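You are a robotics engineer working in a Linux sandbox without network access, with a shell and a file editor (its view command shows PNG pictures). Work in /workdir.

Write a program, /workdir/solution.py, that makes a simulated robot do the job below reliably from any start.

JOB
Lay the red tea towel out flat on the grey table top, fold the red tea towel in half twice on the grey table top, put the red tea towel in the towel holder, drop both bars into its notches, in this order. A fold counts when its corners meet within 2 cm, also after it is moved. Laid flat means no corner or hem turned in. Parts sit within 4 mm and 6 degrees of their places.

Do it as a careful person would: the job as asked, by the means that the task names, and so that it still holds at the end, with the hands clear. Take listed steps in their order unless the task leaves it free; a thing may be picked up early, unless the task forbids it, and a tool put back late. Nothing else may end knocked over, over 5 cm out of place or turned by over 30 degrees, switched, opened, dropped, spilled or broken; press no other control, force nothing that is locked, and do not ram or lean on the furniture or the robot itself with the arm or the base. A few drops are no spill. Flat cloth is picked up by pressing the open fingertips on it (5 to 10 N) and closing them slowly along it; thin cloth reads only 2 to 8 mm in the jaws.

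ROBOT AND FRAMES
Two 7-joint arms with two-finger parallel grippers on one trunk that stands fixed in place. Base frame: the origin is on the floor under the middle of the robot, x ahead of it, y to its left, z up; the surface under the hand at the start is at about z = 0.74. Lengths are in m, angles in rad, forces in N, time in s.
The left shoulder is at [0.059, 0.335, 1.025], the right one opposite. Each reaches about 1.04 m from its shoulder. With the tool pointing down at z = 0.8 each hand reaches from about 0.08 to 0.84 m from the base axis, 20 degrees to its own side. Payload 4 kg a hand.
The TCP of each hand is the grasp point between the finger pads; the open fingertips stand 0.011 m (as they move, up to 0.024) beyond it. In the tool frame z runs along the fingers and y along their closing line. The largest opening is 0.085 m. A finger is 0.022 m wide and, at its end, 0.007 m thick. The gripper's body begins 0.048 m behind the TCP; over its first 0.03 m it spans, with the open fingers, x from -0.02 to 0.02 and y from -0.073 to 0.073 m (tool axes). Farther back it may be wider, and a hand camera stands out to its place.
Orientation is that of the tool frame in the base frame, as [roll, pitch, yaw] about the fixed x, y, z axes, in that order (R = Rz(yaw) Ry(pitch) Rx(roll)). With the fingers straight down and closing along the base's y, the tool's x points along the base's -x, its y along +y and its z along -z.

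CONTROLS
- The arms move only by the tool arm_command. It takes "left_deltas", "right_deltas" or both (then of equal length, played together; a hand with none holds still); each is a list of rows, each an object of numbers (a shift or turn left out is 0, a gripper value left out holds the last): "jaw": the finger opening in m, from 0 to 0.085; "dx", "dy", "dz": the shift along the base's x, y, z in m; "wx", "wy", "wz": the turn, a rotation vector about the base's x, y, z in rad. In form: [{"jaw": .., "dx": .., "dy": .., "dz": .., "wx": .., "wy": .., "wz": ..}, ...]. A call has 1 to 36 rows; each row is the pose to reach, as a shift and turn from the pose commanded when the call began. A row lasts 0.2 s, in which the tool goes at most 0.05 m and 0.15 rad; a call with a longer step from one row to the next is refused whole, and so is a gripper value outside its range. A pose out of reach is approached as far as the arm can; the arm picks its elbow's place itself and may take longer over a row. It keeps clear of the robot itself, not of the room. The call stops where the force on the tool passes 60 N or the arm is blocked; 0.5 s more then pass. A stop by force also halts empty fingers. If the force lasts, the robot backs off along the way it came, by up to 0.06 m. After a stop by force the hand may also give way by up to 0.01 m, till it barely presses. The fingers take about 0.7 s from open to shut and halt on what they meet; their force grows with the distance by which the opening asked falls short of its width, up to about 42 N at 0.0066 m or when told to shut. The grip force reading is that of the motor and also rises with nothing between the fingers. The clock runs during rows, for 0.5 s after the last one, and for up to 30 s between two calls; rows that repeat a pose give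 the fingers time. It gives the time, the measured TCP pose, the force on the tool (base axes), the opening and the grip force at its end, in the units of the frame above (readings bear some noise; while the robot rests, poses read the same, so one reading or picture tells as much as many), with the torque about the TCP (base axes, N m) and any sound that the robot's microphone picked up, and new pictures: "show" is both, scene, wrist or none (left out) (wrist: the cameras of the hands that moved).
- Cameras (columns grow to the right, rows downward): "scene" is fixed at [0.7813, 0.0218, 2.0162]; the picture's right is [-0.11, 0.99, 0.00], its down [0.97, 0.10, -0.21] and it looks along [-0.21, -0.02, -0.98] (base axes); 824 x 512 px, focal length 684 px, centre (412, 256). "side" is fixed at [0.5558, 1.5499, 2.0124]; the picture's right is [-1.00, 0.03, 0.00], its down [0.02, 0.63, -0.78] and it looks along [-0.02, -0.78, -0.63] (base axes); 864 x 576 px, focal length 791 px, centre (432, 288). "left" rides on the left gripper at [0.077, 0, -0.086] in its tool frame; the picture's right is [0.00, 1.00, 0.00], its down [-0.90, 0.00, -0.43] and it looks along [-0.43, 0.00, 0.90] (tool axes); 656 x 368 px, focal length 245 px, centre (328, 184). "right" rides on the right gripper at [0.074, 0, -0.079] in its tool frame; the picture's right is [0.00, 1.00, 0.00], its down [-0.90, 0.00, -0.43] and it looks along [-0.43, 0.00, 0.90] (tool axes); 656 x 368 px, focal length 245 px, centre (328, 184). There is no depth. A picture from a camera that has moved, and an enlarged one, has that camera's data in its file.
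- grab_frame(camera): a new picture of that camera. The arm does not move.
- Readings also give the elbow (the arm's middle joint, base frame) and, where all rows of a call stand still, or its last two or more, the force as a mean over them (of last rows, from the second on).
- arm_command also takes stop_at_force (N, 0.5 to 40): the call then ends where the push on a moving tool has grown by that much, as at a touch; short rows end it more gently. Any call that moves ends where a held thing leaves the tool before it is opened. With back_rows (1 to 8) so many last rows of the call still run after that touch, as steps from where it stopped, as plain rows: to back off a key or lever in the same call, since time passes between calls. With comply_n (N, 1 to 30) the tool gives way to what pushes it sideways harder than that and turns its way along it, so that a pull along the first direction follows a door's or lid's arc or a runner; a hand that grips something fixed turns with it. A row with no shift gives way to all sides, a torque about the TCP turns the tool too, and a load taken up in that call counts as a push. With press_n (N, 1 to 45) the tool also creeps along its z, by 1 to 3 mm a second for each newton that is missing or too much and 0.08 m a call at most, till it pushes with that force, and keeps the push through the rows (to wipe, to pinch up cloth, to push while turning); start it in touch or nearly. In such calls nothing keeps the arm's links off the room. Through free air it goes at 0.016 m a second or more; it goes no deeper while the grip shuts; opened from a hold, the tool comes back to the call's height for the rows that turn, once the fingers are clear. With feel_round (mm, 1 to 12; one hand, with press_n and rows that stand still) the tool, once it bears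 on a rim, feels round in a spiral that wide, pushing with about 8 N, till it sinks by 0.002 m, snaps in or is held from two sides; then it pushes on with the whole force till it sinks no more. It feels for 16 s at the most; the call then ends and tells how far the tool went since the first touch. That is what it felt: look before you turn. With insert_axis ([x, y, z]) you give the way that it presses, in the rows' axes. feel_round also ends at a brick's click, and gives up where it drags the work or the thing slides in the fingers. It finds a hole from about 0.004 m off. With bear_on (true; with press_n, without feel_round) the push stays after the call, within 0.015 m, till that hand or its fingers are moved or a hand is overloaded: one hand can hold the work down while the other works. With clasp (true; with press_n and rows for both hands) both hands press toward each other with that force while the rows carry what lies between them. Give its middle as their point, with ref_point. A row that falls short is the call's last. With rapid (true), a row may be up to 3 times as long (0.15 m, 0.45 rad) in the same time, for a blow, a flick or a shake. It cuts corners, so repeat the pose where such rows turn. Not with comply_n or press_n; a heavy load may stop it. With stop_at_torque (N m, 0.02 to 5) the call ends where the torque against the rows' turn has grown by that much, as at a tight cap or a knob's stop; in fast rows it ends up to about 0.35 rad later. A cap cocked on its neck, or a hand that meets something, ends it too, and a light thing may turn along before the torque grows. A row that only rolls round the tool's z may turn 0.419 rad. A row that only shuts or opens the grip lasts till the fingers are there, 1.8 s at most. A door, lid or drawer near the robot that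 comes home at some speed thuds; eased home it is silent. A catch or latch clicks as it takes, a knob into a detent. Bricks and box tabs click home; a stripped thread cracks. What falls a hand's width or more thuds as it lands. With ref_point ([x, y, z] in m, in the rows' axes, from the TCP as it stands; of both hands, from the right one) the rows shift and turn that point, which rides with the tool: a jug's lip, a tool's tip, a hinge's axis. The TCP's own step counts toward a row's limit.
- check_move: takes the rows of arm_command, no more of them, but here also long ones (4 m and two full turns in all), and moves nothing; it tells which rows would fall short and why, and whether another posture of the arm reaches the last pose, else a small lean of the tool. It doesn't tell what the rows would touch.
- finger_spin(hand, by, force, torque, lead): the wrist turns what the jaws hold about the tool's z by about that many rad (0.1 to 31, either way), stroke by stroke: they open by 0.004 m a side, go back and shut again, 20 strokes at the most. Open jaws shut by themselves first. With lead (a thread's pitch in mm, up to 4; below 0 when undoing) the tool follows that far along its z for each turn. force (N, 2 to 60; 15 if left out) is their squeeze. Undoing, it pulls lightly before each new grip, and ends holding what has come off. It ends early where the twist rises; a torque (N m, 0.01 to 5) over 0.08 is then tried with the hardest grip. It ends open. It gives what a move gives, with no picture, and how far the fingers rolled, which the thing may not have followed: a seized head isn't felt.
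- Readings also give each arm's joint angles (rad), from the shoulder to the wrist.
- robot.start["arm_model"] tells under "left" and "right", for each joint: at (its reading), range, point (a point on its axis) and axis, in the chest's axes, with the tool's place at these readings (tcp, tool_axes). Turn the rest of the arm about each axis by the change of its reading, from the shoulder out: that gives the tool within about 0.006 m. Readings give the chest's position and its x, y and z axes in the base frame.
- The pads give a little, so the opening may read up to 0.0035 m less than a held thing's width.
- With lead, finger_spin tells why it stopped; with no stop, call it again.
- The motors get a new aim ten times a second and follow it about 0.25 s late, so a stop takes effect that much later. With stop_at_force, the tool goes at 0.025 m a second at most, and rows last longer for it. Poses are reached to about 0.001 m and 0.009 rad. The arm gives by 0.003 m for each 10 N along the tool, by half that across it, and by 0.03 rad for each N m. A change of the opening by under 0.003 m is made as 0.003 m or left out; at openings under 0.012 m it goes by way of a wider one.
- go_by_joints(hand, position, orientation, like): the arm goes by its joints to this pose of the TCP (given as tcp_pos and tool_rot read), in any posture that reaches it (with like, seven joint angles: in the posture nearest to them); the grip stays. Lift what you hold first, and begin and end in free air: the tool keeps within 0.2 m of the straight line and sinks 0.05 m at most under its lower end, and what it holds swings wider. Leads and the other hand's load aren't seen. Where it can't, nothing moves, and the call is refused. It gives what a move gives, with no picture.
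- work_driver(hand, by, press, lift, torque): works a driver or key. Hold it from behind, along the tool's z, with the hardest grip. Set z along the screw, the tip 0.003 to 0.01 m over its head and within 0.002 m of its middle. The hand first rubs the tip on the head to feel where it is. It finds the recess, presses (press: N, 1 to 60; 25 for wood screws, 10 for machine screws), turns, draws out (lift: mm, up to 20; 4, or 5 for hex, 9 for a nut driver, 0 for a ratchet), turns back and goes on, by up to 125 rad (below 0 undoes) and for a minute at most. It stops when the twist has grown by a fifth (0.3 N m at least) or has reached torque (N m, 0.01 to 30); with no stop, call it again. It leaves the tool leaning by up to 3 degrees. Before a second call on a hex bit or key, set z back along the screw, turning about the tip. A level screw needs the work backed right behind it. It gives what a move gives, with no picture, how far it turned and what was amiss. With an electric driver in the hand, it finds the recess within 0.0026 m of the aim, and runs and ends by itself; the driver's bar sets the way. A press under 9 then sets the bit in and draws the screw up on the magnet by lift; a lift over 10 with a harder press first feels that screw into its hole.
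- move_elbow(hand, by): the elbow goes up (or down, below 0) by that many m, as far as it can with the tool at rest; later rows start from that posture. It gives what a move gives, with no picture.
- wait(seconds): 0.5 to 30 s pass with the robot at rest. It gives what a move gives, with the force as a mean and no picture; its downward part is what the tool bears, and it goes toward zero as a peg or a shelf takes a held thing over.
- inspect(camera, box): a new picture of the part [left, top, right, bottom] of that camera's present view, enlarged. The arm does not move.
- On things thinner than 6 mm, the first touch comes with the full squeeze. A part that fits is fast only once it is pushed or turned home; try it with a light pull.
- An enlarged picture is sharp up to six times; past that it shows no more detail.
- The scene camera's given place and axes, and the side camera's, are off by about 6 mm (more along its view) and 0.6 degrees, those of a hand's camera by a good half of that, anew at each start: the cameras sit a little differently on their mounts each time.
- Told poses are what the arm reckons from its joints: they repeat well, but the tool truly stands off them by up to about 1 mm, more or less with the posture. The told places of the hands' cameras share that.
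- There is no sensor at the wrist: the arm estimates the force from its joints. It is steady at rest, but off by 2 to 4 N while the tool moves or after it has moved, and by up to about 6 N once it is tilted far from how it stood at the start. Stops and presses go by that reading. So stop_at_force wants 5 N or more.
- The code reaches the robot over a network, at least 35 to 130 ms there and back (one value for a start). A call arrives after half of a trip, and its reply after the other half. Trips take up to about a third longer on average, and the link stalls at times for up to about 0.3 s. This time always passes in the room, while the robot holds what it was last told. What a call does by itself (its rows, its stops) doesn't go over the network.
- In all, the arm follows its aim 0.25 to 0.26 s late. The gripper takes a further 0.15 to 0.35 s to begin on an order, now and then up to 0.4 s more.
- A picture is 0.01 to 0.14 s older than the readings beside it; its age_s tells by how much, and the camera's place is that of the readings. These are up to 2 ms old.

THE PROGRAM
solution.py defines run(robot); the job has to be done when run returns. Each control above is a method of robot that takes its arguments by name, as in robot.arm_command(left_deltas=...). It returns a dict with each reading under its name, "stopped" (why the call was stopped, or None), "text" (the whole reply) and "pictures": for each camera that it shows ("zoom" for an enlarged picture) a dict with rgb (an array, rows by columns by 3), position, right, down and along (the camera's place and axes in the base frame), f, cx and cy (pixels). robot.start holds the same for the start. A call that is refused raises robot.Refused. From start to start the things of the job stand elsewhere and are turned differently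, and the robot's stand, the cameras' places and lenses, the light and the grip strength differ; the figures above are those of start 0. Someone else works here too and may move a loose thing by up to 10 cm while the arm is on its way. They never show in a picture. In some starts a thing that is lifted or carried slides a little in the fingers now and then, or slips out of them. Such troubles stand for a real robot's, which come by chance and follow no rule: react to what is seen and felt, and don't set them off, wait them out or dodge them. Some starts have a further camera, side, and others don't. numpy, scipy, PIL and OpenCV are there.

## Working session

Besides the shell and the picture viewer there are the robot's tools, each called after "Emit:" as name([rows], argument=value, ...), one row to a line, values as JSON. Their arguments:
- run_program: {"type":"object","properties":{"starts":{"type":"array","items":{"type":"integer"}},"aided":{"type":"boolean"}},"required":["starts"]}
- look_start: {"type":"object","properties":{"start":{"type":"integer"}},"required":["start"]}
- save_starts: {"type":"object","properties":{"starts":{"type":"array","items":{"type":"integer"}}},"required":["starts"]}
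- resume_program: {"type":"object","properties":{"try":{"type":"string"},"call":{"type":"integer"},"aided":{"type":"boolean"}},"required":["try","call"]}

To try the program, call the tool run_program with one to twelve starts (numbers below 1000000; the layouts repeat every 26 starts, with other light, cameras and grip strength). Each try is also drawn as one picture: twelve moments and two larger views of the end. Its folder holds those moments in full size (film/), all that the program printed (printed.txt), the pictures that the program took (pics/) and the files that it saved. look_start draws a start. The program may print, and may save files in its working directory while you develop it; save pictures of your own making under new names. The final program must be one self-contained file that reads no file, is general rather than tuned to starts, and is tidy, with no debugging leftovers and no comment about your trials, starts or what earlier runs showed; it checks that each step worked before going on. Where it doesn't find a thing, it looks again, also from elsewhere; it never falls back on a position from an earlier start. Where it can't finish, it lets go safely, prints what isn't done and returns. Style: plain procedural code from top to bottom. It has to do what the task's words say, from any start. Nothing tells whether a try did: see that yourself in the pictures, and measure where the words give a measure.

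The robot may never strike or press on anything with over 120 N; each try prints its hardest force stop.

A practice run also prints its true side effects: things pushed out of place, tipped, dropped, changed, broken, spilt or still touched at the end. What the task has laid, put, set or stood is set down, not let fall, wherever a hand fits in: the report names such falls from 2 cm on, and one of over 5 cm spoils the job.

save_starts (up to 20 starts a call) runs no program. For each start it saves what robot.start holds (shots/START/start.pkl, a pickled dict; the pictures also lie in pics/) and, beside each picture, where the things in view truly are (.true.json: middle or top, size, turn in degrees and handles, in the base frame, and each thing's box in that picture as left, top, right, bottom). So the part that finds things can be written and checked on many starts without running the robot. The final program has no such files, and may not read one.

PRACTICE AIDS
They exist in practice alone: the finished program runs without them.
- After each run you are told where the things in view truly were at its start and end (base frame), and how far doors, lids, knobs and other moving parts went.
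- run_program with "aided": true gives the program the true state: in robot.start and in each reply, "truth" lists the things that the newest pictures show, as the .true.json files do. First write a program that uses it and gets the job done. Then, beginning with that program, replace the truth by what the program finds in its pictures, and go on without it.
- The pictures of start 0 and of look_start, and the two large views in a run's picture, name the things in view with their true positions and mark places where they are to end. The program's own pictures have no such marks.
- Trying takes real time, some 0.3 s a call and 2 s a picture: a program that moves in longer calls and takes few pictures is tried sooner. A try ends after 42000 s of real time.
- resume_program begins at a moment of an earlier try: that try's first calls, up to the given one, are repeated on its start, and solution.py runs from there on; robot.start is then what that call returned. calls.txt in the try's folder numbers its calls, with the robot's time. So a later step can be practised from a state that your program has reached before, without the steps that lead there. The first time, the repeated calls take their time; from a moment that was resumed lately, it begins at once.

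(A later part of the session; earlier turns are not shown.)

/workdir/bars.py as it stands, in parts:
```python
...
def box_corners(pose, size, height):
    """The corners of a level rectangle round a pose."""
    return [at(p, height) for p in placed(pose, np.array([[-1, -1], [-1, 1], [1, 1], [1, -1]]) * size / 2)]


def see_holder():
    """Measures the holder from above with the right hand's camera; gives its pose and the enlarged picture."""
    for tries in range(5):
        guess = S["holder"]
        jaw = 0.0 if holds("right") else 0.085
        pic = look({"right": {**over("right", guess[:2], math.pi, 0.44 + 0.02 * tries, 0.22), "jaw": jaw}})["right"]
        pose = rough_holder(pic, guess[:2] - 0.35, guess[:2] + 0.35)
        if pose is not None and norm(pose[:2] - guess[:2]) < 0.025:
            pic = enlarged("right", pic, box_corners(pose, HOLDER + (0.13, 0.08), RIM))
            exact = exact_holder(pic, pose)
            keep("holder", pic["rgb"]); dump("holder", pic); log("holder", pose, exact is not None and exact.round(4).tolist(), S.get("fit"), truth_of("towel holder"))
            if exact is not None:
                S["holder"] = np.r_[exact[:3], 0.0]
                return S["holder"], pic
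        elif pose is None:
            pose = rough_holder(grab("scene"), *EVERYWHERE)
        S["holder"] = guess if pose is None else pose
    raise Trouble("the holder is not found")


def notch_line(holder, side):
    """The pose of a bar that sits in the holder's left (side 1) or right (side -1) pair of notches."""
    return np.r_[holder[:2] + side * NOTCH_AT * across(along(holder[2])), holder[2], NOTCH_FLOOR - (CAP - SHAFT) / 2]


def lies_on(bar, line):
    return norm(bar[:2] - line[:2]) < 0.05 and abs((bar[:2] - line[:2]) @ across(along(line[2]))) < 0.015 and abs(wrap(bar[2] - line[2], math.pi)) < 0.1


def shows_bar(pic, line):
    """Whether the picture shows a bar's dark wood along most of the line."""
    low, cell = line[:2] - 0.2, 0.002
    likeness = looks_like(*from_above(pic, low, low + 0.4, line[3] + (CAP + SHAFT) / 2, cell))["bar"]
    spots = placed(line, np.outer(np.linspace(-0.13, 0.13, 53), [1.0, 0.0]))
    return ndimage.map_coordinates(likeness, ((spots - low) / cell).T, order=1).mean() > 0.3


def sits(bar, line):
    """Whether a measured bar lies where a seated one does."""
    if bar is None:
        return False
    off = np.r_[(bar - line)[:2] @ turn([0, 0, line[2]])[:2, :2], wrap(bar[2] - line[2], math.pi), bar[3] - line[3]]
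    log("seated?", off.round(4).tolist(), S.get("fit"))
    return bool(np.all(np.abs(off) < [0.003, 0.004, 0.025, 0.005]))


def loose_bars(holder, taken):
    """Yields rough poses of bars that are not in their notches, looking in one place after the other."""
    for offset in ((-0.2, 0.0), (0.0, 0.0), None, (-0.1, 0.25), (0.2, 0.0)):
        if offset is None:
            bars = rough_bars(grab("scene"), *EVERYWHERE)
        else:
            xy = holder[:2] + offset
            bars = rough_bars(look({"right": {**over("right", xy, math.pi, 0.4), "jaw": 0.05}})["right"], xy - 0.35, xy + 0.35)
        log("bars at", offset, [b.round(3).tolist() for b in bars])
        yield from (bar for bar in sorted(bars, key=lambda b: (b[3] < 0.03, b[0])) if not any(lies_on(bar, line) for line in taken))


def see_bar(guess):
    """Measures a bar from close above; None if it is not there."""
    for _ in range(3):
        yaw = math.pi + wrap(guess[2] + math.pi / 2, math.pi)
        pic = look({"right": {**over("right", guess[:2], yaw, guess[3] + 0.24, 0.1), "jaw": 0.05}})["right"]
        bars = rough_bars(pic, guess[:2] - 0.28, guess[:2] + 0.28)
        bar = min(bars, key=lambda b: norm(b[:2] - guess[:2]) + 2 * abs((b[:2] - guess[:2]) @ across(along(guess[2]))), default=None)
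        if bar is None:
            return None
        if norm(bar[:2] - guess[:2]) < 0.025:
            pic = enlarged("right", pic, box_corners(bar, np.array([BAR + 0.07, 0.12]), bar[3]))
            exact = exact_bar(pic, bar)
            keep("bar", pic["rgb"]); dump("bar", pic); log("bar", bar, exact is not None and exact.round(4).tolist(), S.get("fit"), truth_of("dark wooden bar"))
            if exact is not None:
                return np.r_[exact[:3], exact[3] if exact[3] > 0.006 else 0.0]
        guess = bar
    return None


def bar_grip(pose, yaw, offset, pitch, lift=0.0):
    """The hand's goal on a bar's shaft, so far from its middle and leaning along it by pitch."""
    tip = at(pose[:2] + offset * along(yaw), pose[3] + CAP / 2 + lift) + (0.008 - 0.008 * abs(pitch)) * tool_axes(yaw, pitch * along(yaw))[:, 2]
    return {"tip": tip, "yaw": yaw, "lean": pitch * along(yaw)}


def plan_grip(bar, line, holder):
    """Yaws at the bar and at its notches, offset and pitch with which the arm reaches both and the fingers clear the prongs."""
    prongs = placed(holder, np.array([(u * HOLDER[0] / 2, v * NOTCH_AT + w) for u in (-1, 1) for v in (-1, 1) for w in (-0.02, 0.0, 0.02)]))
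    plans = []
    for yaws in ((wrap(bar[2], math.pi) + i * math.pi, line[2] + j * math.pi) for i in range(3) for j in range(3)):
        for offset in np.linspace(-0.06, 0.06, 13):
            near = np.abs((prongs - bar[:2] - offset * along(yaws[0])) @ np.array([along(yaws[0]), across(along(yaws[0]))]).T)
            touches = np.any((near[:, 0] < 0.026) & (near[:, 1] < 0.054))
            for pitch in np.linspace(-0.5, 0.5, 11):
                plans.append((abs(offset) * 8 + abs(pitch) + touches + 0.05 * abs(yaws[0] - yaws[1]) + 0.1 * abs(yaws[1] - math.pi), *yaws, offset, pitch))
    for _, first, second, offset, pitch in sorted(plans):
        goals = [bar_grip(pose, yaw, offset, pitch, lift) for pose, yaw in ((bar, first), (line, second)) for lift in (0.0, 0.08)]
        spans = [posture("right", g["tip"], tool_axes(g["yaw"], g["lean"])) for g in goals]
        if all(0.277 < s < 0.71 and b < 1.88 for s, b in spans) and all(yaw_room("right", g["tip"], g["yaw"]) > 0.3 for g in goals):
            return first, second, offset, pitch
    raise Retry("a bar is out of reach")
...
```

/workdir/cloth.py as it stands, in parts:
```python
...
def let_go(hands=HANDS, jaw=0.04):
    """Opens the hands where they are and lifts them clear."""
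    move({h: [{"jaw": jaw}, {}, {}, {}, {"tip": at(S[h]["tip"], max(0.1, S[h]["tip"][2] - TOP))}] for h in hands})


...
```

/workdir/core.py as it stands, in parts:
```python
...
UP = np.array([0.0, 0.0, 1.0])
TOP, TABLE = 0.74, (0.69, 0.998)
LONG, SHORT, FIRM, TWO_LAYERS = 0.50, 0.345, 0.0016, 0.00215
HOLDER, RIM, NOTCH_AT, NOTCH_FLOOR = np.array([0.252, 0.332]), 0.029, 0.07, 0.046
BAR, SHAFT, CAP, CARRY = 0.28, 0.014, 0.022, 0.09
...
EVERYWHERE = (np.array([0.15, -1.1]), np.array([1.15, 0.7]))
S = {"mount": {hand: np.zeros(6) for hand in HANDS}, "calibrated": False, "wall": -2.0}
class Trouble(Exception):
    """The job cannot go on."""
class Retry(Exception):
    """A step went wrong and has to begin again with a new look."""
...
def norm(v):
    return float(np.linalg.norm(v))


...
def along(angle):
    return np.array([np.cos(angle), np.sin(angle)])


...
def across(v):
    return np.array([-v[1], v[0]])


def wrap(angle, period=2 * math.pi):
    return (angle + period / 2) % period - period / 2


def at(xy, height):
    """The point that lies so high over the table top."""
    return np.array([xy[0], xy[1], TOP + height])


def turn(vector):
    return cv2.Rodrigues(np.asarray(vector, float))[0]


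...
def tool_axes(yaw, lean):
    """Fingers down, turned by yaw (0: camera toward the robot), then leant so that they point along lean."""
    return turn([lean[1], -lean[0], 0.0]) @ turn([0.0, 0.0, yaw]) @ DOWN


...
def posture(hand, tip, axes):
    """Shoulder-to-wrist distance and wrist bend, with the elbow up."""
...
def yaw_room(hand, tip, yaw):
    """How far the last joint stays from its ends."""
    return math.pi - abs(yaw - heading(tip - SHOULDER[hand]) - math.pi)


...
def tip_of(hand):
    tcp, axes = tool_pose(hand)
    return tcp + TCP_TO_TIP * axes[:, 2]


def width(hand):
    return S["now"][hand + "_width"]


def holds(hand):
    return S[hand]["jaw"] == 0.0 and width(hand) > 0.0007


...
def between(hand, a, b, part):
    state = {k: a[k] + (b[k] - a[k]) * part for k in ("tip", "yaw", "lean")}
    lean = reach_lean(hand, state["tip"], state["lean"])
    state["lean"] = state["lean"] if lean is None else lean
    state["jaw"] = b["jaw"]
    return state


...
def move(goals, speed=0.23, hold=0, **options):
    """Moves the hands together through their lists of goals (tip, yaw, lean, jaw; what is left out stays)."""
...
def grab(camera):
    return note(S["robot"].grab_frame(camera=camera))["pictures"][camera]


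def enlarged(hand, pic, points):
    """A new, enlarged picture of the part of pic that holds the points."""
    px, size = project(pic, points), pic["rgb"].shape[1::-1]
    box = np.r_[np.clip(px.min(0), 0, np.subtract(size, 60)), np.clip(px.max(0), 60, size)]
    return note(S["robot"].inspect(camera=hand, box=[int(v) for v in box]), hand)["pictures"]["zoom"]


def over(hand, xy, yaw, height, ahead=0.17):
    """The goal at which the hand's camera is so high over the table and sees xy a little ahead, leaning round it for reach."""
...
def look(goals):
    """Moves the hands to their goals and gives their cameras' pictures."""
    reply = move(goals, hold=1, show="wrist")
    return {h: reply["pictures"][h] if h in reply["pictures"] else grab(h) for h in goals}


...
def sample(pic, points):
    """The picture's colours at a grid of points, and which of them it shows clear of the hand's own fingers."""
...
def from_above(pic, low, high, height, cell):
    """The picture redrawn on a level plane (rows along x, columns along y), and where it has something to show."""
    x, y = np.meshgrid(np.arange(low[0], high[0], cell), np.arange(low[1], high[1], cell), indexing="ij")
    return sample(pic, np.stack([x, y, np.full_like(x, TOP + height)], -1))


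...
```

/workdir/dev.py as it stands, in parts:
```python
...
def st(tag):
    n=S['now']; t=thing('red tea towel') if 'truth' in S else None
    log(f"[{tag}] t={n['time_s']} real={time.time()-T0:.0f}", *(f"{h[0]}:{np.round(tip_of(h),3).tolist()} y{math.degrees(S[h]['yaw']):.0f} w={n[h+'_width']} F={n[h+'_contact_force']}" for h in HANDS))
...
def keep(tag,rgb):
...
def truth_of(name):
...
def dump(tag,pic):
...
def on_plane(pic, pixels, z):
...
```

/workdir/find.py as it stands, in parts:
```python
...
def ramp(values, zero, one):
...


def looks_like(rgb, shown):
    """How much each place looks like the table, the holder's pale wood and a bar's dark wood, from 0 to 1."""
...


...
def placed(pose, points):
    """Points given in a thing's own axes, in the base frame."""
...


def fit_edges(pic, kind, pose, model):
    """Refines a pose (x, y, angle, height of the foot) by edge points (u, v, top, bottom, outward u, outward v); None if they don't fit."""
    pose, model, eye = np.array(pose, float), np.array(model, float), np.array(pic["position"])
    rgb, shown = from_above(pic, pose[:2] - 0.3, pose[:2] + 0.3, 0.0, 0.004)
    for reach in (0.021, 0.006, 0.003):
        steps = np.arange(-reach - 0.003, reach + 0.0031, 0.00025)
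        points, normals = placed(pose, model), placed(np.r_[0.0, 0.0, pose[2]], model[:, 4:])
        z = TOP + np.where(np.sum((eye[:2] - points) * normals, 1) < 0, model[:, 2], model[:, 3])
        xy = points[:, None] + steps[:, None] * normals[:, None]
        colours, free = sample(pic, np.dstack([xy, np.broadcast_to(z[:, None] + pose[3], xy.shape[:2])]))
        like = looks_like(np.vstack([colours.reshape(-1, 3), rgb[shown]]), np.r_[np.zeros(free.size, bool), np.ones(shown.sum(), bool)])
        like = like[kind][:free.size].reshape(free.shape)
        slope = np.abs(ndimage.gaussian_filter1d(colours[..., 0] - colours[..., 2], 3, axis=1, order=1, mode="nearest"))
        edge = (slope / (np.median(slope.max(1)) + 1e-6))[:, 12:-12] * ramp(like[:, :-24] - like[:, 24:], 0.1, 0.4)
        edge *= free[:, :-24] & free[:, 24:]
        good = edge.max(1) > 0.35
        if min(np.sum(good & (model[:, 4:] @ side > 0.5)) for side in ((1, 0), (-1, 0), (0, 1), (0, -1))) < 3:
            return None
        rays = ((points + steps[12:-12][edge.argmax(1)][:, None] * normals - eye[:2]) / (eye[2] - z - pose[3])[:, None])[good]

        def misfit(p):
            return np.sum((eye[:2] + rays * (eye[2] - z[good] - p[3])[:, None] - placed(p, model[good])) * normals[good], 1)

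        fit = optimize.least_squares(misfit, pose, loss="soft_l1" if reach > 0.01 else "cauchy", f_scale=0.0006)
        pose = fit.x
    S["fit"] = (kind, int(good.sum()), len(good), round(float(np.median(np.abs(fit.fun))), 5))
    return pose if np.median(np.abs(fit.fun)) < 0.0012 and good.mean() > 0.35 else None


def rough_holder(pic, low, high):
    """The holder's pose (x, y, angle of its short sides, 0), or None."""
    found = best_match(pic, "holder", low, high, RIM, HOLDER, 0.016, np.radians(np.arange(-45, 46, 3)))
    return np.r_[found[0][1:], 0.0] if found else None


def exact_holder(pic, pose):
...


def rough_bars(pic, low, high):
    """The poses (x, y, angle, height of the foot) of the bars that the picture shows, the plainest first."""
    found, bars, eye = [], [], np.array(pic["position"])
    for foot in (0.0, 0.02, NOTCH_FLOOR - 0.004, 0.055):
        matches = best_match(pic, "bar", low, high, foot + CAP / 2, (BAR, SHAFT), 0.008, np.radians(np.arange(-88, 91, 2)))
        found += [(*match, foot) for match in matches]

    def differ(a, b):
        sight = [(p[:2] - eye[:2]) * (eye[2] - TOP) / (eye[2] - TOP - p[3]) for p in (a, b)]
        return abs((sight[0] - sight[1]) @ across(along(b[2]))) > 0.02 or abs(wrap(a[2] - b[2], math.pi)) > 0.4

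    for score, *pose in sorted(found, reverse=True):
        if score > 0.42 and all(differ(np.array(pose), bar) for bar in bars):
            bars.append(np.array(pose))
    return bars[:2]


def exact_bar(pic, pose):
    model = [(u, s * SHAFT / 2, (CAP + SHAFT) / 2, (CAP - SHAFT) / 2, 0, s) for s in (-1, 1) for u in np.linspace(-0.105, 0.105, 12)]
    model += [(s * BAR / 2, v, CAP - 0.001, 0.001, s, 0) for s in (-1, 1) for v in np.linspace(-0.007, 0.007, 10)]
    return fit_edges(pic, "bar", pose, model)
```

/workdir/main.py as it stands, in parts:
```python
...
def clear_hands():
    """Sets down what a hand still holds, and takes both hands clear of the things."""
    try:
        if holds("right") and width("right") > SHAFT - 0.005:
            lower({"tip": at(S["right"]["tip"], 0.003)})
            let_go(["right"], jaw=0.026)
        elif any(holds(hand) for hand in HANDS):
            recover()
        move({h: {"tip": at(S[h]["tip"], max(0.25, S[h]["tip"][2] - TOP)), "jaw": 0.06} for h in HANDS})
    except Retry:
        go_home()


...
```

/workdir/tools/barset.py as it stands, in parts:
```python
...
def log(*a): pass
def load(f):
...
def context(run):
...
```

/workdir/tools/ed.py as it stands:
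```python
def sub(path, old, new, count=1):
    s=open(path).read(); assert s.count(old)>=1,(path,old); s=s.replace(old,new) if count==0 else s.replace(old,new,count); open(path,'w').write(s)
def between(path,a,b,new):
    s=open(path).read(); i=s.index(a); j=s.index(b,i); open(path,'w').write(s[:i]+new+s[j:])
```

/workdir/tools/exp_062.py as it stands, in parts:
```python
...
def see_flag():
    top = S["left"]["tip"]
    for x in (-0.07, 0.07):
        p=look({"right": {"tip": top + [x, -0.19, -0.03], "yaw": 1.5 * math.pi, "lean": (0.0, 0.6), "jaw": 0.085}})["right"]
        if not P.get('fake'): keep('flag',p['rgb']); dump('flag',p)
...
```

```bash
cd /workdir; cat > /tmp/e1.py <<'E'
exec(open('tools/ed.py').read())
between('find.py','def fit_edges','def rough_holder','''def fit_edges(pic, kind, pose, model, sloping=False):
    """Refines a pose (x, y, angle, height of the foot, slope) by edge points (u, v, top, bottom, outward u, outward v); None if they don't fit."""
    pose, model, eye = np.array(pose, float), np.array(model, float), np.array(pic["position"])
    rgb, shown = from_above(pic, pose[:2] - 0.3, pose[:2] + 0.3, 0.0, 0.004)

    def edge_points(p, heights):
        return placed(p, model[:, :2] * [math.cos(p[4]), 1.0]), TOP + heights + p[3] + math.sin(p[4]) * model[:, 0]

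    for reach in (0.021, 0.012, 0.006, 0.003) if sloping else (0.021, 0.006, 0.003):
        steps = np.arange(-reach - 0.003, reach + 0.0031, 0.00025)
        normals = placed(np.r_[0.0, 0.0, pose[2]], model[:, 4:])
        heights = np.where(np.sum((eye[:2] - placed(pose, model)) * normals, 1) < 0, model[:, 2], model[:, 3])
        points, z = edge_points(pose, heights)
        xy = points[:, None] + steps[:, None] * normals[:, None]
        colours, free = sample(pic, np.dstack([xy, np.broadcast_to(z[:, None], xy.shape[:2])]))
        like = looks_like(np.vstack([colours.reshape(-1, 3), rgb[shown]]), np.r_[np.zeros(free.size, bool), np.ones(shown.sum(), bool)])
        like = like[kind][:free.size].reshape(free.shape)
        slope = np.abs(ndimage.gaussian_filter1d(colours[..., 0] - colours[..., 2], 3, axis=1, order=1, mode="nearest"))
        edge = (slope / (np.median(slope.max(1)) + 1e-6))[:, 12:-12] * ramp(like[:, :-24] - like[:, 24:], 0.1, 0.4)
        edge *= free[:, :-24] & free[:, 24:]
        good = edge.max(1) > 0.35
        if min(np.sum(good & (model[:, 4:] @ side > 0.5)) for side in ((1, 0), (-1, 0), (0, 1), (0, -1))) < 3:
            return None
        rays = (points + steps[12:-12][edge.argmax(1)][:, None] * normals - eye[:2]) / (eye[2] - z)[:, None]

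        def misfit(p):
            xy, z = edge_points(p, heights)
            return np.r_[np.sum((eye[:2] + rays * (eye[2] - z)[:, None] - xy) * normals, 1)[good], p[4] * (0.002 if sloping else 1.0)]

        fit = optimize.least_squares(misfit, pose, loss="soft_l1" if reach > 0.01 else "cauchy", f_scale=0.0006)
        pose = fit.x
    S["fit"] = (kind, int(good.sum()), len(good), round(float(np.median(np.abs(fit.fun))), 5))
    return pose if np.median(np.abs(fit.fun)) < 0.0012 and good.mean() > 0.35 else None


''')
sub('find.py','''    """The holder's pose (x, y, angle of its short sides, 0), or None."""''','''    """The holder's pose (x, y, angle of its short sides, 0, 0), or None."""''')
sub('find.py','np.r_[found[0][1:], 0.0] if found','np.r_[found[0][1:], 0.0, 0.0] if found')
sub('find.py','(x, y, angle, height of the foot) of the bars','(x, y, angle, height of the foot, 0) of the bars')
sub('find.py','(*match, foot) for','(*match, foot, 0.0) for')
sub('find.py','def exact_bar(pic, pose):','def exact_bar(pic, pose, sloping=False):')
sub('find.py','return fit_edges(pic, "bar", pose, model)','return fit_edges(pic, "bar", pose, model, sloping)')

sub('bars.py','''        jaw = 0.0 if holds("right") else 0.085
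''','')
sub('bars.py','"jaw": jaw}})["right"]','"jaw": 0.085}})["right"]')
sub('bars.py','np.r_[exact[:3], 0.0]\n                return S','np.r_[exact[:3], 0.0, 0.0]\n                return S')
sub('bars.py','NOTCH_FLOOR - (CAP - SHAFT) / 2]','NOTCH_FLOOR - (CAP - SHAFT) / 2, 0.0]')
s=open('bars.py').read()
s=s[:s.index('def loose_bars')]+'''def see_bar(guess):
    """Measures a bar from close above; None if it is not there."""
    for _ in range(3):
        yaw = math.pi + wrap(guess[2] + math.pi / 2, math.pi)
        pic = look({"right": {**over("right", guess[:2], yaw, guess[3] + 0.24, 0.1), "jaw": 0.05}})["right"]
        bars = rough_bars(pic, guess[:2] - 0.28, guess[:2] + 0.28)
        bar = min(bars, key=lambda b: norm(b[:2] - guess[:2]) + 2 * abs((b[:2] - guess[:2]) @ across(along(guess[2]))) + 0.1 * abs(math.sin(b[2] - guess[2])), default=None)
        if bar is None:
            return None
        if norm(bar[:2] - guess[:2]) < 0.025:
            pic = enlarged("right", pic, box_corners(bar, np.array([BAR + 0.07, 0.12]), bar[3]))
            level = exact_bar(pic, bar)
            exact = np.r_[level[:3], 0.0, 0.0] if level is not None and level[3] < 0.005 else exact_bar(pic, bar, True)
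            keep("bar", pic["rgb"]); dump("bar", pic); log("bar", bar, level is not None and level.round(4).tolist(), exact is not None and exact.round(4).tolist(), S.get("fit"), truth_of("dark wooden bar"))
            if exact is not None:
                return exact
        guess = bar
    return None


def loose_bars(holder, seated):
    """Measures the bars that are not in their notches, looking in one place after the other; gives the highest first."""
    bars = []

    def is_new(bar):
        return bar is not None and not any(lies_on(bar, known) for known in seated + bars)

    for offset in ((0.0, 0.0), (-0.2, 0.0), None, (-0.1, 0.25), (0.2, 0.0)):
        if offset is None:
            guesses = rough_bars(grab("scene"), *EVERYWHERE)
        else:
            xy = holder[:2] + offset
            guesses = rough_bars(look({"right": {**over("right", xy, math.pi, 0.42), "jaw": 0.05}})["right"], xy - 0.35, xy + 0.35)
        log("bars at", offset, [b.round(3).tolist() for b in guesses])
        for guess in guesses:
            if is_new(guess) and is_new(bar := see_bar(guess)):
                bars.append(bar)
        if len(seated + bars) > 1:
            break
    return sorted(bars, key=lambda bar: (-bar[3], bar[0]))


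def bar_grip(pose, yaw, offset, pitch, lift=0.0):
    """The hand's goal on a bar's shaft, so far from its middle and leaning along it by pitch."""
    slope = pose[4] * math.cos(yaw - pose[2])
    lean = (pitch + slope) * along(yaw)
    spot = at(pose[:2] + offset * along(yaw), pose[3] + CAP / 2 + offset * slope + lift)
    return {"tip": spot + (0.008 - 0.008 * abs(pitch)) * tool_axes(yaw, lean)[:, 2], "yaw": yaw, "lean": lean}


def obstacles(holder, bars):
    """Points on top of the holder's walls and prongs, and of the bars."""
    prongs = [(u * HOLDER[0] / 2, v * NOTCH_AT + w) for u in (-1, 1) for v in (-1, 1) for w in (-0.02, 0.0, 0.02)]
    corners = box_corners(holder, HOLDER - 0.008, RIM)
    points = [at(xy, PRONG) for xy in placed(holder, np.array(prongs))] + [p for a, b in zip(corners, corners[1:] + corners[:1]) for p in np.linspace(a, b, 30)]
    return points + [at(bar[:2] + u * along(bar[2]), bar[3] + CAP + u * bar[4]) for bar in bars for u in np.linspace(-BAR / 2, BAR / 2, 30)]


def plan_grip(bar, line, points):
    """Yaws at the bar and at its notches, offset and pitch with which the arm reaches both and the fingers clear the points."""
    plans = []
    for yaws in ((wrap(bar[2], math.pi) + i * math.pi, line[2] + j * math.pi) for i in range(3) for j in range(3)):
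        for offset in np.linspace(-0.08, 0.08, 17):
            ahead, aside, above = ((points - bar_grip(bar, yaws[0], offset, 0.0)["tip"]) @ turn([0.0, 0.0, yaws[0]])).T
            overlap = np.minimum(np.minimum(0.026 - np.abs(ahead), 0.03 + 0.42 * above - np.abs(aside)), above - 0.003).max()
            for pitch in np.linspace(-0.5, 0.5, 11):
                effort = 8 * abs(offset) + abs(pitch) + 0.05 * abs(yaws[0] - yaws[1]) + 0.1 * abs(yaws[1] - math.pi)
                plans.append((effort + (1 + 100 * overlap) * (overlap > 0), *yaws, offset, pitch))
    for _, first, second, offset, pitch in sorted(plans):
        goals = [bar_grip(pose, yaw, offset, pitch, lift) for pose, yaw in ((bar, first), (line, second)) for lift in (0.0, 0.08)]
        spans = [posture("right", g["tip"], tool_axes(g["yaw"], g["lean"])) for g in goals]
        if all(0.277 < s < 0.71 and b < 1.88 for s, b in spans) and all(yaw_room("right", g["tip"], g["yaw"]) > 0.3 for g in goals):
            return first, second, offset, pitch
    raise Retry("a bar is out of reach")


def lower(goal):
    """Lowers the right hand gently to its goal; gives by how much something keeps it higher."""
    move({"right": goal}, speed=0.02, stop_at_force=6)
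    return tip_of("right")[2] - goal["tip"][2]


def check_bar_held():
    if not SHAFT - 0.005 < width("right") < SHAFT + 0.002:
        raise Retry("the bar is not in the hand")


def leave_bar():
    """Sets down a bar that is still in the hand, and lifts the fingers clear."""
    if holds("right"):
        lower({"tip": at(S["right"]["tip"], 0.003)})
    let_go(["right"], jaw=0.026)


def set_bar(bar, line, points, blocked):
    """Takes a bar and lowers it into a pair of notches, shifting it lengthwise if an end cap lands on the prongs."""
    first, second, offset, pitch = plan_grip(bar, line, np.array(points + blocked))
    log("plan", first, second, offset, pitch)
    grip = bar_grip(bar, first, offset, pitch)
    move({"right": [{**bar_grip(bar, first, offset, pitch, 0.1), "jaw": 0.026 if bar[3] == 0.0 else 0.032}, bar_grip(bar, first, offset, pitch, 0.04)]})
    if lower(grip) > 0.006:
        blocked.append(grip["tip"] + 0.02 * UP)
        raise Retry("the fingers met something beside the bar")
    move({"right": [{"jaw": 0.0}, {}, {}, {}]}); st("bar")
    check_bar_held()
    lift = max(0.01, CARRY - bar[3] + abs(bar[4]) * BAR / 2)
    move({"right": [bar_grip(bar, first, offset, pitch, lift), bar_grip(line, second, offset, pitch, CARRY - line[3]), bar_grip(line, second, offset, pitch, 0.032)]}, speed=0.12)
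    check_bar_held()
    heights = []
    for shift in (0.0, 0.003, -0.003, 0.006, -0.006, 0.01, -0.01, 0.0):
        goal = bar_grip(line, second, offset + shift, pitch)
        if heights:
            move({"right": [{"tip": S["right"]["tip"] + 0.005 * UP}, {"tip": goal["tip"] + (heights[-1] + 0.005) * UP}]})
        heights.append(lower(goal)); log("shift", shift, "high", heights[-1])
        if heights[-1] < max(0.007, heights[0] - 0.006):
            break
    let_go(["right"], jaw=0.026)


def drop_bars():
    """Goes on until the pictures show a bar seated in each pair of notches."""
    blocked = []
    for _ in range(12):
        try:
            if S["right"]["tip"][2] < TOP + 0.095 or holds("right"):
                leave_bar()
            holder, pic = see_holder()
            lines = [notch_line(holder, side) for side in (-1, 1)]
            done = [shows_bar(pic, line) and (sits(exact_bar(pic, line), line) or sits(see_bar(line), line)) for line in lines]
            log("seated", done)
            if all(done):
                return
            seated, free = ([line for line, state in zip(lines, done) if state == wanted] for wanted in (True, False))
            bars = loose_bars(holder, seated)
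            if not bars:
                raise Retry("no loose bar is seen")
            line = max(free, key=lambda line: lies_on(bars[0], line) - any(lies_on(bar, line) for bar in bars[1:]))
            set_bar(bars[0], line, obstacles(holder, bars[1:] + seated), blocked)
        except (Retry, Trouble) as why:
            log("again:", str(why)[:70])
    raise Trouble("the bars are not both in their notches")
'''
open('bars.py','w').write(s)
sub('core.py','HOLDER, RIM, NOTCH_AT, NOTCH_FLOOR = np.array([0.252, 0.332]), 0.029, 0.07, 0.046','HOLDER, RIM, PRONG, NOTCH_AT, NOTCH_FLOOR = np.array([0.252, 0.332]), 0.029, 0.06, 0.07, 0.046')
sub('main.py','''            lower({"tip": at(S["right"]["tip"], 0.003)})
            let_go(["right"], jaw=0.026)
''','''            leave_bar()
''')
sub('bars.py','''    off = np.r_[(bar - line)[:2] @ turn([0, 0, line[2]])[:2, :2], wrap(bar[2] - line[2], math.pi), bar[3] - line[3]]''','''    off = np.r_[(bar - line)[:2] @ turn([0, 0, line[2]])[:2, :2], wrap(bar[2] - line[2], math.pi), (bar - line)[3:]]''')
sub('bars.py','[0.003, 0.004, 0.025, 0.005]','[0.003, 0.004, 0.025, 0.005, 0.03]')
E
python3 /tmp/e1.py; cat > /tmp/t8.py <<'E'
exec(open('/workdir/tools/barset.py').read())
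for run in sorted(glob.glob('keep07[78]/*')):
    fs=sorted(glob.glob(run+'/v*_holder.pkl')+glob.glob(run+'/v*_bar.pkl'))
    if len(fs)<3: continue
    context(run); print(run)
    for f in fs:
        p,tr=pickle.load(open(f,'rb')); tb=[(np.array(t['centre']),t['yaw'],t.get('tilt')) for t in tr if t['name']=='dark wooden bar' and 'centre' in t]
        if 'holder' in f:
            h=exact_holder(p,np.r_[S['holder'][:3],0,0])
            if h is None: print('no holder',f); continue
            out=[]
            for s in (-1,1):
                line=notch_line(np.r_[h[:3],0,0],s); low=line[:2]-.2
                lk=looks_like(*from_above(p,low,low+.4,line[3]+.018,.002))['bar']; v=ndimage.map_coordinates(lk,((placed(line,np.outer(np.linspace(-.13,.13,53),[1.,0]))-low)/.002).T,order=1).mean()
                there=any(norm(c[:2]-line[:2])<.01 for c,_,_ in tb)
                out.append(f'{int(there)}:{v:.2f}')
                if there:
                    for sl in (False,True):
                        b=exact_bar(p,line,sl); out.append('None' if b is None else str(((b-line)*1000).round(1)))
            print('  ',f[-14:-4],*out)
        else:
            c=on_plane(p,[p['rgb'].shape[1]/2,p['rgb'].shape[0]/2],.751); t=min(tb,key=lambda t:norm(t[0][:2]-c[:2]))
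            g=np.r_[t[0][:2],math.radians(t[1]+90),t[0][2]-.751,0]
            print('  ',f[-11:-4],*['None' if (b:=exact_bar(p,g,sl)) is None else ((b-g)*1000).round(1) for sl in (False,True)])
E
python3 /tmp/t8.py 2>&1 | cut -c1-220
```

```text
keep077/077_start0
   v22_holder 0:0.03 0:0.03
   v26_holder 0:0.07 0:0.07
   v27_bar [-2.4  0.6 -5.3 -3.4 -0. ] [ -2.2   3.3   2.2  -3.4 -32.2]
   v28_holder 0:0.08 0:0.07
   v29_holder 1:1.00 [-3.4  3.6 -2.2 17.   0. ] [-4.7  4.9  7.2 24.2 62.2] 0:0.07
   v30_bar [-1.   0.9 -0.2 -3.2 -0. ] [  -0.5  -14.2  -23.7   -0.5 -178.3]
   v31_holder 1:1.00 None None 0:0.07
   v32_holder 1:1.00 [-1.4 -1.1  3.7 -4.6  0. ] [ -3.8   3.3  24.9  15.9 155.6] 1:0.93 [-0.8  1.2 -4.4 -4.2  0. ] [ -3.   -2.1 -22.8  11.5 125.8]
keep077/077_start11
   v23_holder 0:0.05 0:0.03
   v27_holder 0:0.11 0:0.09
   v28_bar [-1.  -0.4  5.1 -1.6 -0. ] [  -3.5  -21.7  -16.5    4.8 -249.3]
   v29_holder 0:0.12 0:0.09
   v30_holder 1:1.00 [-1.5  0.3  3.1  7.   0. ] [-13.4  24.9 170.3 115.6 615.4] 0:0.10
   v31_holder 1:1.00 [-1.5  0.1 -0.5  6.9  0. ] [-13.1  15.5 115.7  72.1 442.9] 0:0.08
   v32_holder 1:1.00 [-1.5  0.1  0.9  7.   0. ] [-13.2  15.5 116.8  73.  450.2] 0:0.09
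   v33_holder 1:1.00 [-1.4  0.2  1.8  6.7  0. ] [-11.9  33.9 218.3 151.9 737.5] 0:0.10
   v34_holder 1:1.00 [-1.5  0.2  0.5  6.8  0. ] [ -8.4   4.7  43.5  27.  197.2] 0:0.09
   v35_holder 1:1.00 [-1.6  0.7 13.1  7.2  0. ] [-12.6  34.4 229.  156.2 748.3] 0:0.08
keep077/077_start13
   v22_holder 0:0.06 0:0.06
   v26_holder 0:0.08 0:0.12
   v27_bar [-0.7  1.  -2.9 -2.4  0. ] [-0.7  0.2 -4.9 -2.4  8.1]
   v28_holder 0:0.12 0:0.12
   v29_holder 1:1.00 [-0.   1.9 -3.3  5.9  0. ] [ -2.9   5.3  26.4  26.5 158.8] 0:0.13
   v30_bar [-0.1  0.7  3.2 -2.6 -0. ] [-1.000e-01 -8.900e+00 -1.080e+01 -1.400e+00 -1.091e+02]
   v31_holder 1:1.00 None None 0:0.09
   v32_holder 1:1.00 [ 0.8  0.2 -5.2 -3.6  0. ] [ -2.5   5.4  40.4  28.1 225. ] 1:0.95 [-2.   0.7  4.5 -3.1  0. ] [ -3.7  -1.3 -18.4   7.4  88.6]
keep077/077_start14
   v25_holder 0:0.05 0:0.03
   v29_holder 0:0.07 0:0.07
   v30_bar [ -1.3  -0.7 -10.7  -2.4  -0. ] [ -1.3  -3.9 -13.9  -3.5 -38.9]
   v31_bar [-1.2 -0.4 -9.6 -2.5 -0. ] [-1.2  2.8 -3.4 -0.6 39.8]
   v32_bar [-1.3 -0.7 -9.4 -2.6 -0. ] [-0.7  0.7 -8.3 -1.9 16.9]
   v33_bar [-1.2 -0.7 -8.8 -2.3 -0. ] [ 1.000e-01 -1.580e+01 -3.280e+01  5.000e-01 -1.745e+02]
   v34_holder 0:0.08 0:0.10
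   v35_holder 1:1.00 [-1.9 -2.1 16.1 -4.   0. ] [ -9.8   5.3  49.7  33.3 295. ] 0:0.10
   v36_bar [-0.2  0.8 -0.3 -2.6  0. ] [-12.3   0.6 -25.1   0.  147.4]
   v37_holder 0:0.07 0:0.08
   v38_holder 0:0.08 1:0.94 [-0.4 -0.3 -3.7 -3.5  0. ] [ -6.1  -3.5 -32.6  14.5 174. ]
   v39_bar [-0.9  0.5 -2.2 -2.4  0. ] [-16.6  -0.6 -22.2   5.1 173.2]
   v40_holder 0:0.08 0:0.10
   v41_holder 1:1.00 [-0.6 -2.9  6.7 -3.7  0. ] [ -8.6   5.3  46.3  32.7 291. ] 0:0.08
   v42_bar [-1.4 -0.5 -6.7 -2.4 -0. ] [ -1.9  -8.9 -16.7  -1.4 -96.2]
   v43_holder 1:1.00 [-0.1 -1.5  8.9 -6.3  0. ] [ -8.7   5.9  52.3  35.7 322.7] 0:0.10
keep077/077_start16
   v34_holder 0:0.03 0:0.05
   v38_holder 0:0.06 0:0.07
   v39_bar [-1.2 -0.2  1.8 -2.4  0. ] [-1.3 -1.9  0.1 -2.4 19. ]
   v40_holder 0:0.08 0:0.09
   v41_holder 1:1.00 [-2.5  4.1 -0.4 24.   0. ] [-4.9  6.6 11.6 35.5 99.7] 0:0.08
   v42_bar [-1.5 -1.   0.4 -2.  -0. ] [ -1.4  -6.6  -6.   -1.8 -63.6]
   v43_holder 1:1.00 [ 1.  -0.8 -4.3 -5.8  0. ] [ -3.    4.   32.5  22.2 210.9] 0:0.09
   v44_holder 1:1.00 [ 0.8 -1.5 -1.5 -3.3  0. ] [ -3.2   4.5  37.4  26.1 218.3] 1:1.00 [-0.7  0.1 -3.2 -3.4  0. ] [   9.8  -36.1 -222.2  200.   848.5]
keep077/077_start18
   v22_holder 0:0.03 0:0.02
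   v26_holder 0:0.07 0:0.08
   v27_bar [-0.5  0.3  6.7 -1.7 -0. ] [ -0.6  -7.8  -5.6  -1.2 -93. ]
   v28_holder 0:0.08 0:0.08
   v29_holder 1:1.00 [-3.8  1.9 -2.4 15.   0. ] [-11.3   5.1  22.6  29.1 174.1] 0:0.08
   v30_bar [-0.4 -0.1 11.1 -1.6 -0. ] [  0.4  -4.9   2.2  -1.4 -56.1]
   v31_holder 1:1.00 None None 0:0.09
   v32_holder 1:1.00 [ 0.5 -0.4 -1.9 -3.1  0. ] [ -9.2   3.4  39.6  19.3 243.4] 1:0.99 [-0.7 -0.6  4.2 -2.9  0. ] [-15.7 -11.2 -77.6  59.6 463. ]
keep077/077_start7
   v22_holder 0:0.04 0:0.04
   v26_holder 0:0.06 0:0.07
   v27_bar [-0.3  0.   1.3 -2.9 -0. ] [-0.4  1.8  5.5 -2.9 20.9]
   v28_holder 0:0.05 0:0.06
   v29_holder 1:0.98 [ 0.6 -1.5 13.6 -3.9  0. ] [ -2.2   4.7  41.5  27.3 217.8] 0:0.06
   v30_holder 1:0.98 [ 0.5 -0.4  7.7 -3.7  0. ] [ -2.1   7.7  61.7  47.  315.1] 0:0.08
   v31_holder 1:0.99 [ 0.6 -0.5 10.  -4.   0. ] [ -1.7   2.2  21.3   8.5 107.5] 0:0.07
   v32_holder 1:0.98 [ 0.7 -1.4 -4.  -4.   0. ] [ -2.2   5.7  49.1  35.1 261.8] 0:0.08
   v33_holder 1:0.97 [ 0.8 -0.1 11.  -3.7  0. ] [ -2.1   6.2  57.3  39.4 279.8] 0:0.10
   v34_holder 1:0.98 [ 0.7 -1.7 -3.8 -3.9  0. ] [ -1.9   8.   62.1  50.5 332.5] 0:0.08
keep078/078_start17
   v29_holder 0:0.03 0:0.05
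   v33_holder 0:0.06 0:0.09
   v34_bar [-2.1  0.4 -6.9 -2.4 -0. ] [  -1.6  -13.   -25.5    1.3 -167.4]
   v35_holder 0:0.06 0:0.10
   v36_holder 1:1.00 [-1.  -2.9  4.9 -2.8  0. ] [ -1.7  15.4 107.3  92.2 501.8] 0:0.10
   v37_bar [-1.7 -0.2  0.2 -2.4 -0. ] [ -2.   -6.2  -7.8  -1.9 -67. ]
   v38_holder 1:1.00 None None 0:0.10
   v39_holder 1:1.00 [-0.9 -3.5 -0.2 -3.3  0. ] [ -2.7  13.7  86.9  80.8 462.6] 1:0.94 [-1.   0.6 -6.2 -4.  -0. ] [   2.5  -25.8 -169.8  135.1  649. ]
keep078/078_start5
   v23_holder 0:0.04 0:0.05
   v27_holder 0:0.07 0:0.08
   v28_bar [-3.9  0.4  4.6 -1.4 -0. ] [ -4.   -3.1   0.3  -1.1 -41.9]
   v29_holder 0:0.06 0:0.29
   v30_bar [-3.4 -0.4  0.8 -1.5  0. ] [-3.4  1.6  3.5 -1.3 25.6]
   v31_holder 0:0.09 0:0.29
   v32_bar [-3.2 -0.4 -3.5 -1.8 -0. ] [ -3.2  -7.8 -15.4  -0.7 -95.6]
   v33_holder 0:0.07 0:0.28
   v34_bar [-3.5 -0.2  0.3 -1.5 -0. ] [ -3.4  -7.   -7.2  -1.1 -79.7]
   v35_holder 0:0.07 0:0.29
   v36_bar [-3.5 -0.3  2.8 -1.  -0. ] [ -3.5  -6.4  -5.6  -0.5 -73. ]
   v37_holder 0:0.09 0:0.30
   v38_bar [-3.4 -0.1  4.7 -1.7 -0. ] [ -3.5  -4.9  -3.8  -1.4 -62. ]
   v39_holder 0:0.07 0:0.28
   v40_bar [-3.3  0.1  5.6 -1.3 -0. ] [ -3.3  -8.2  -7.3  -0.2 -97.9]
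   v41_holder 0:0.10 0:0.29
   v42_bar [-2.9 -0.  -6.9 -1.2 -0. ] [ -2.7  -7.4 -17.5  -0.4 -86.6]
```

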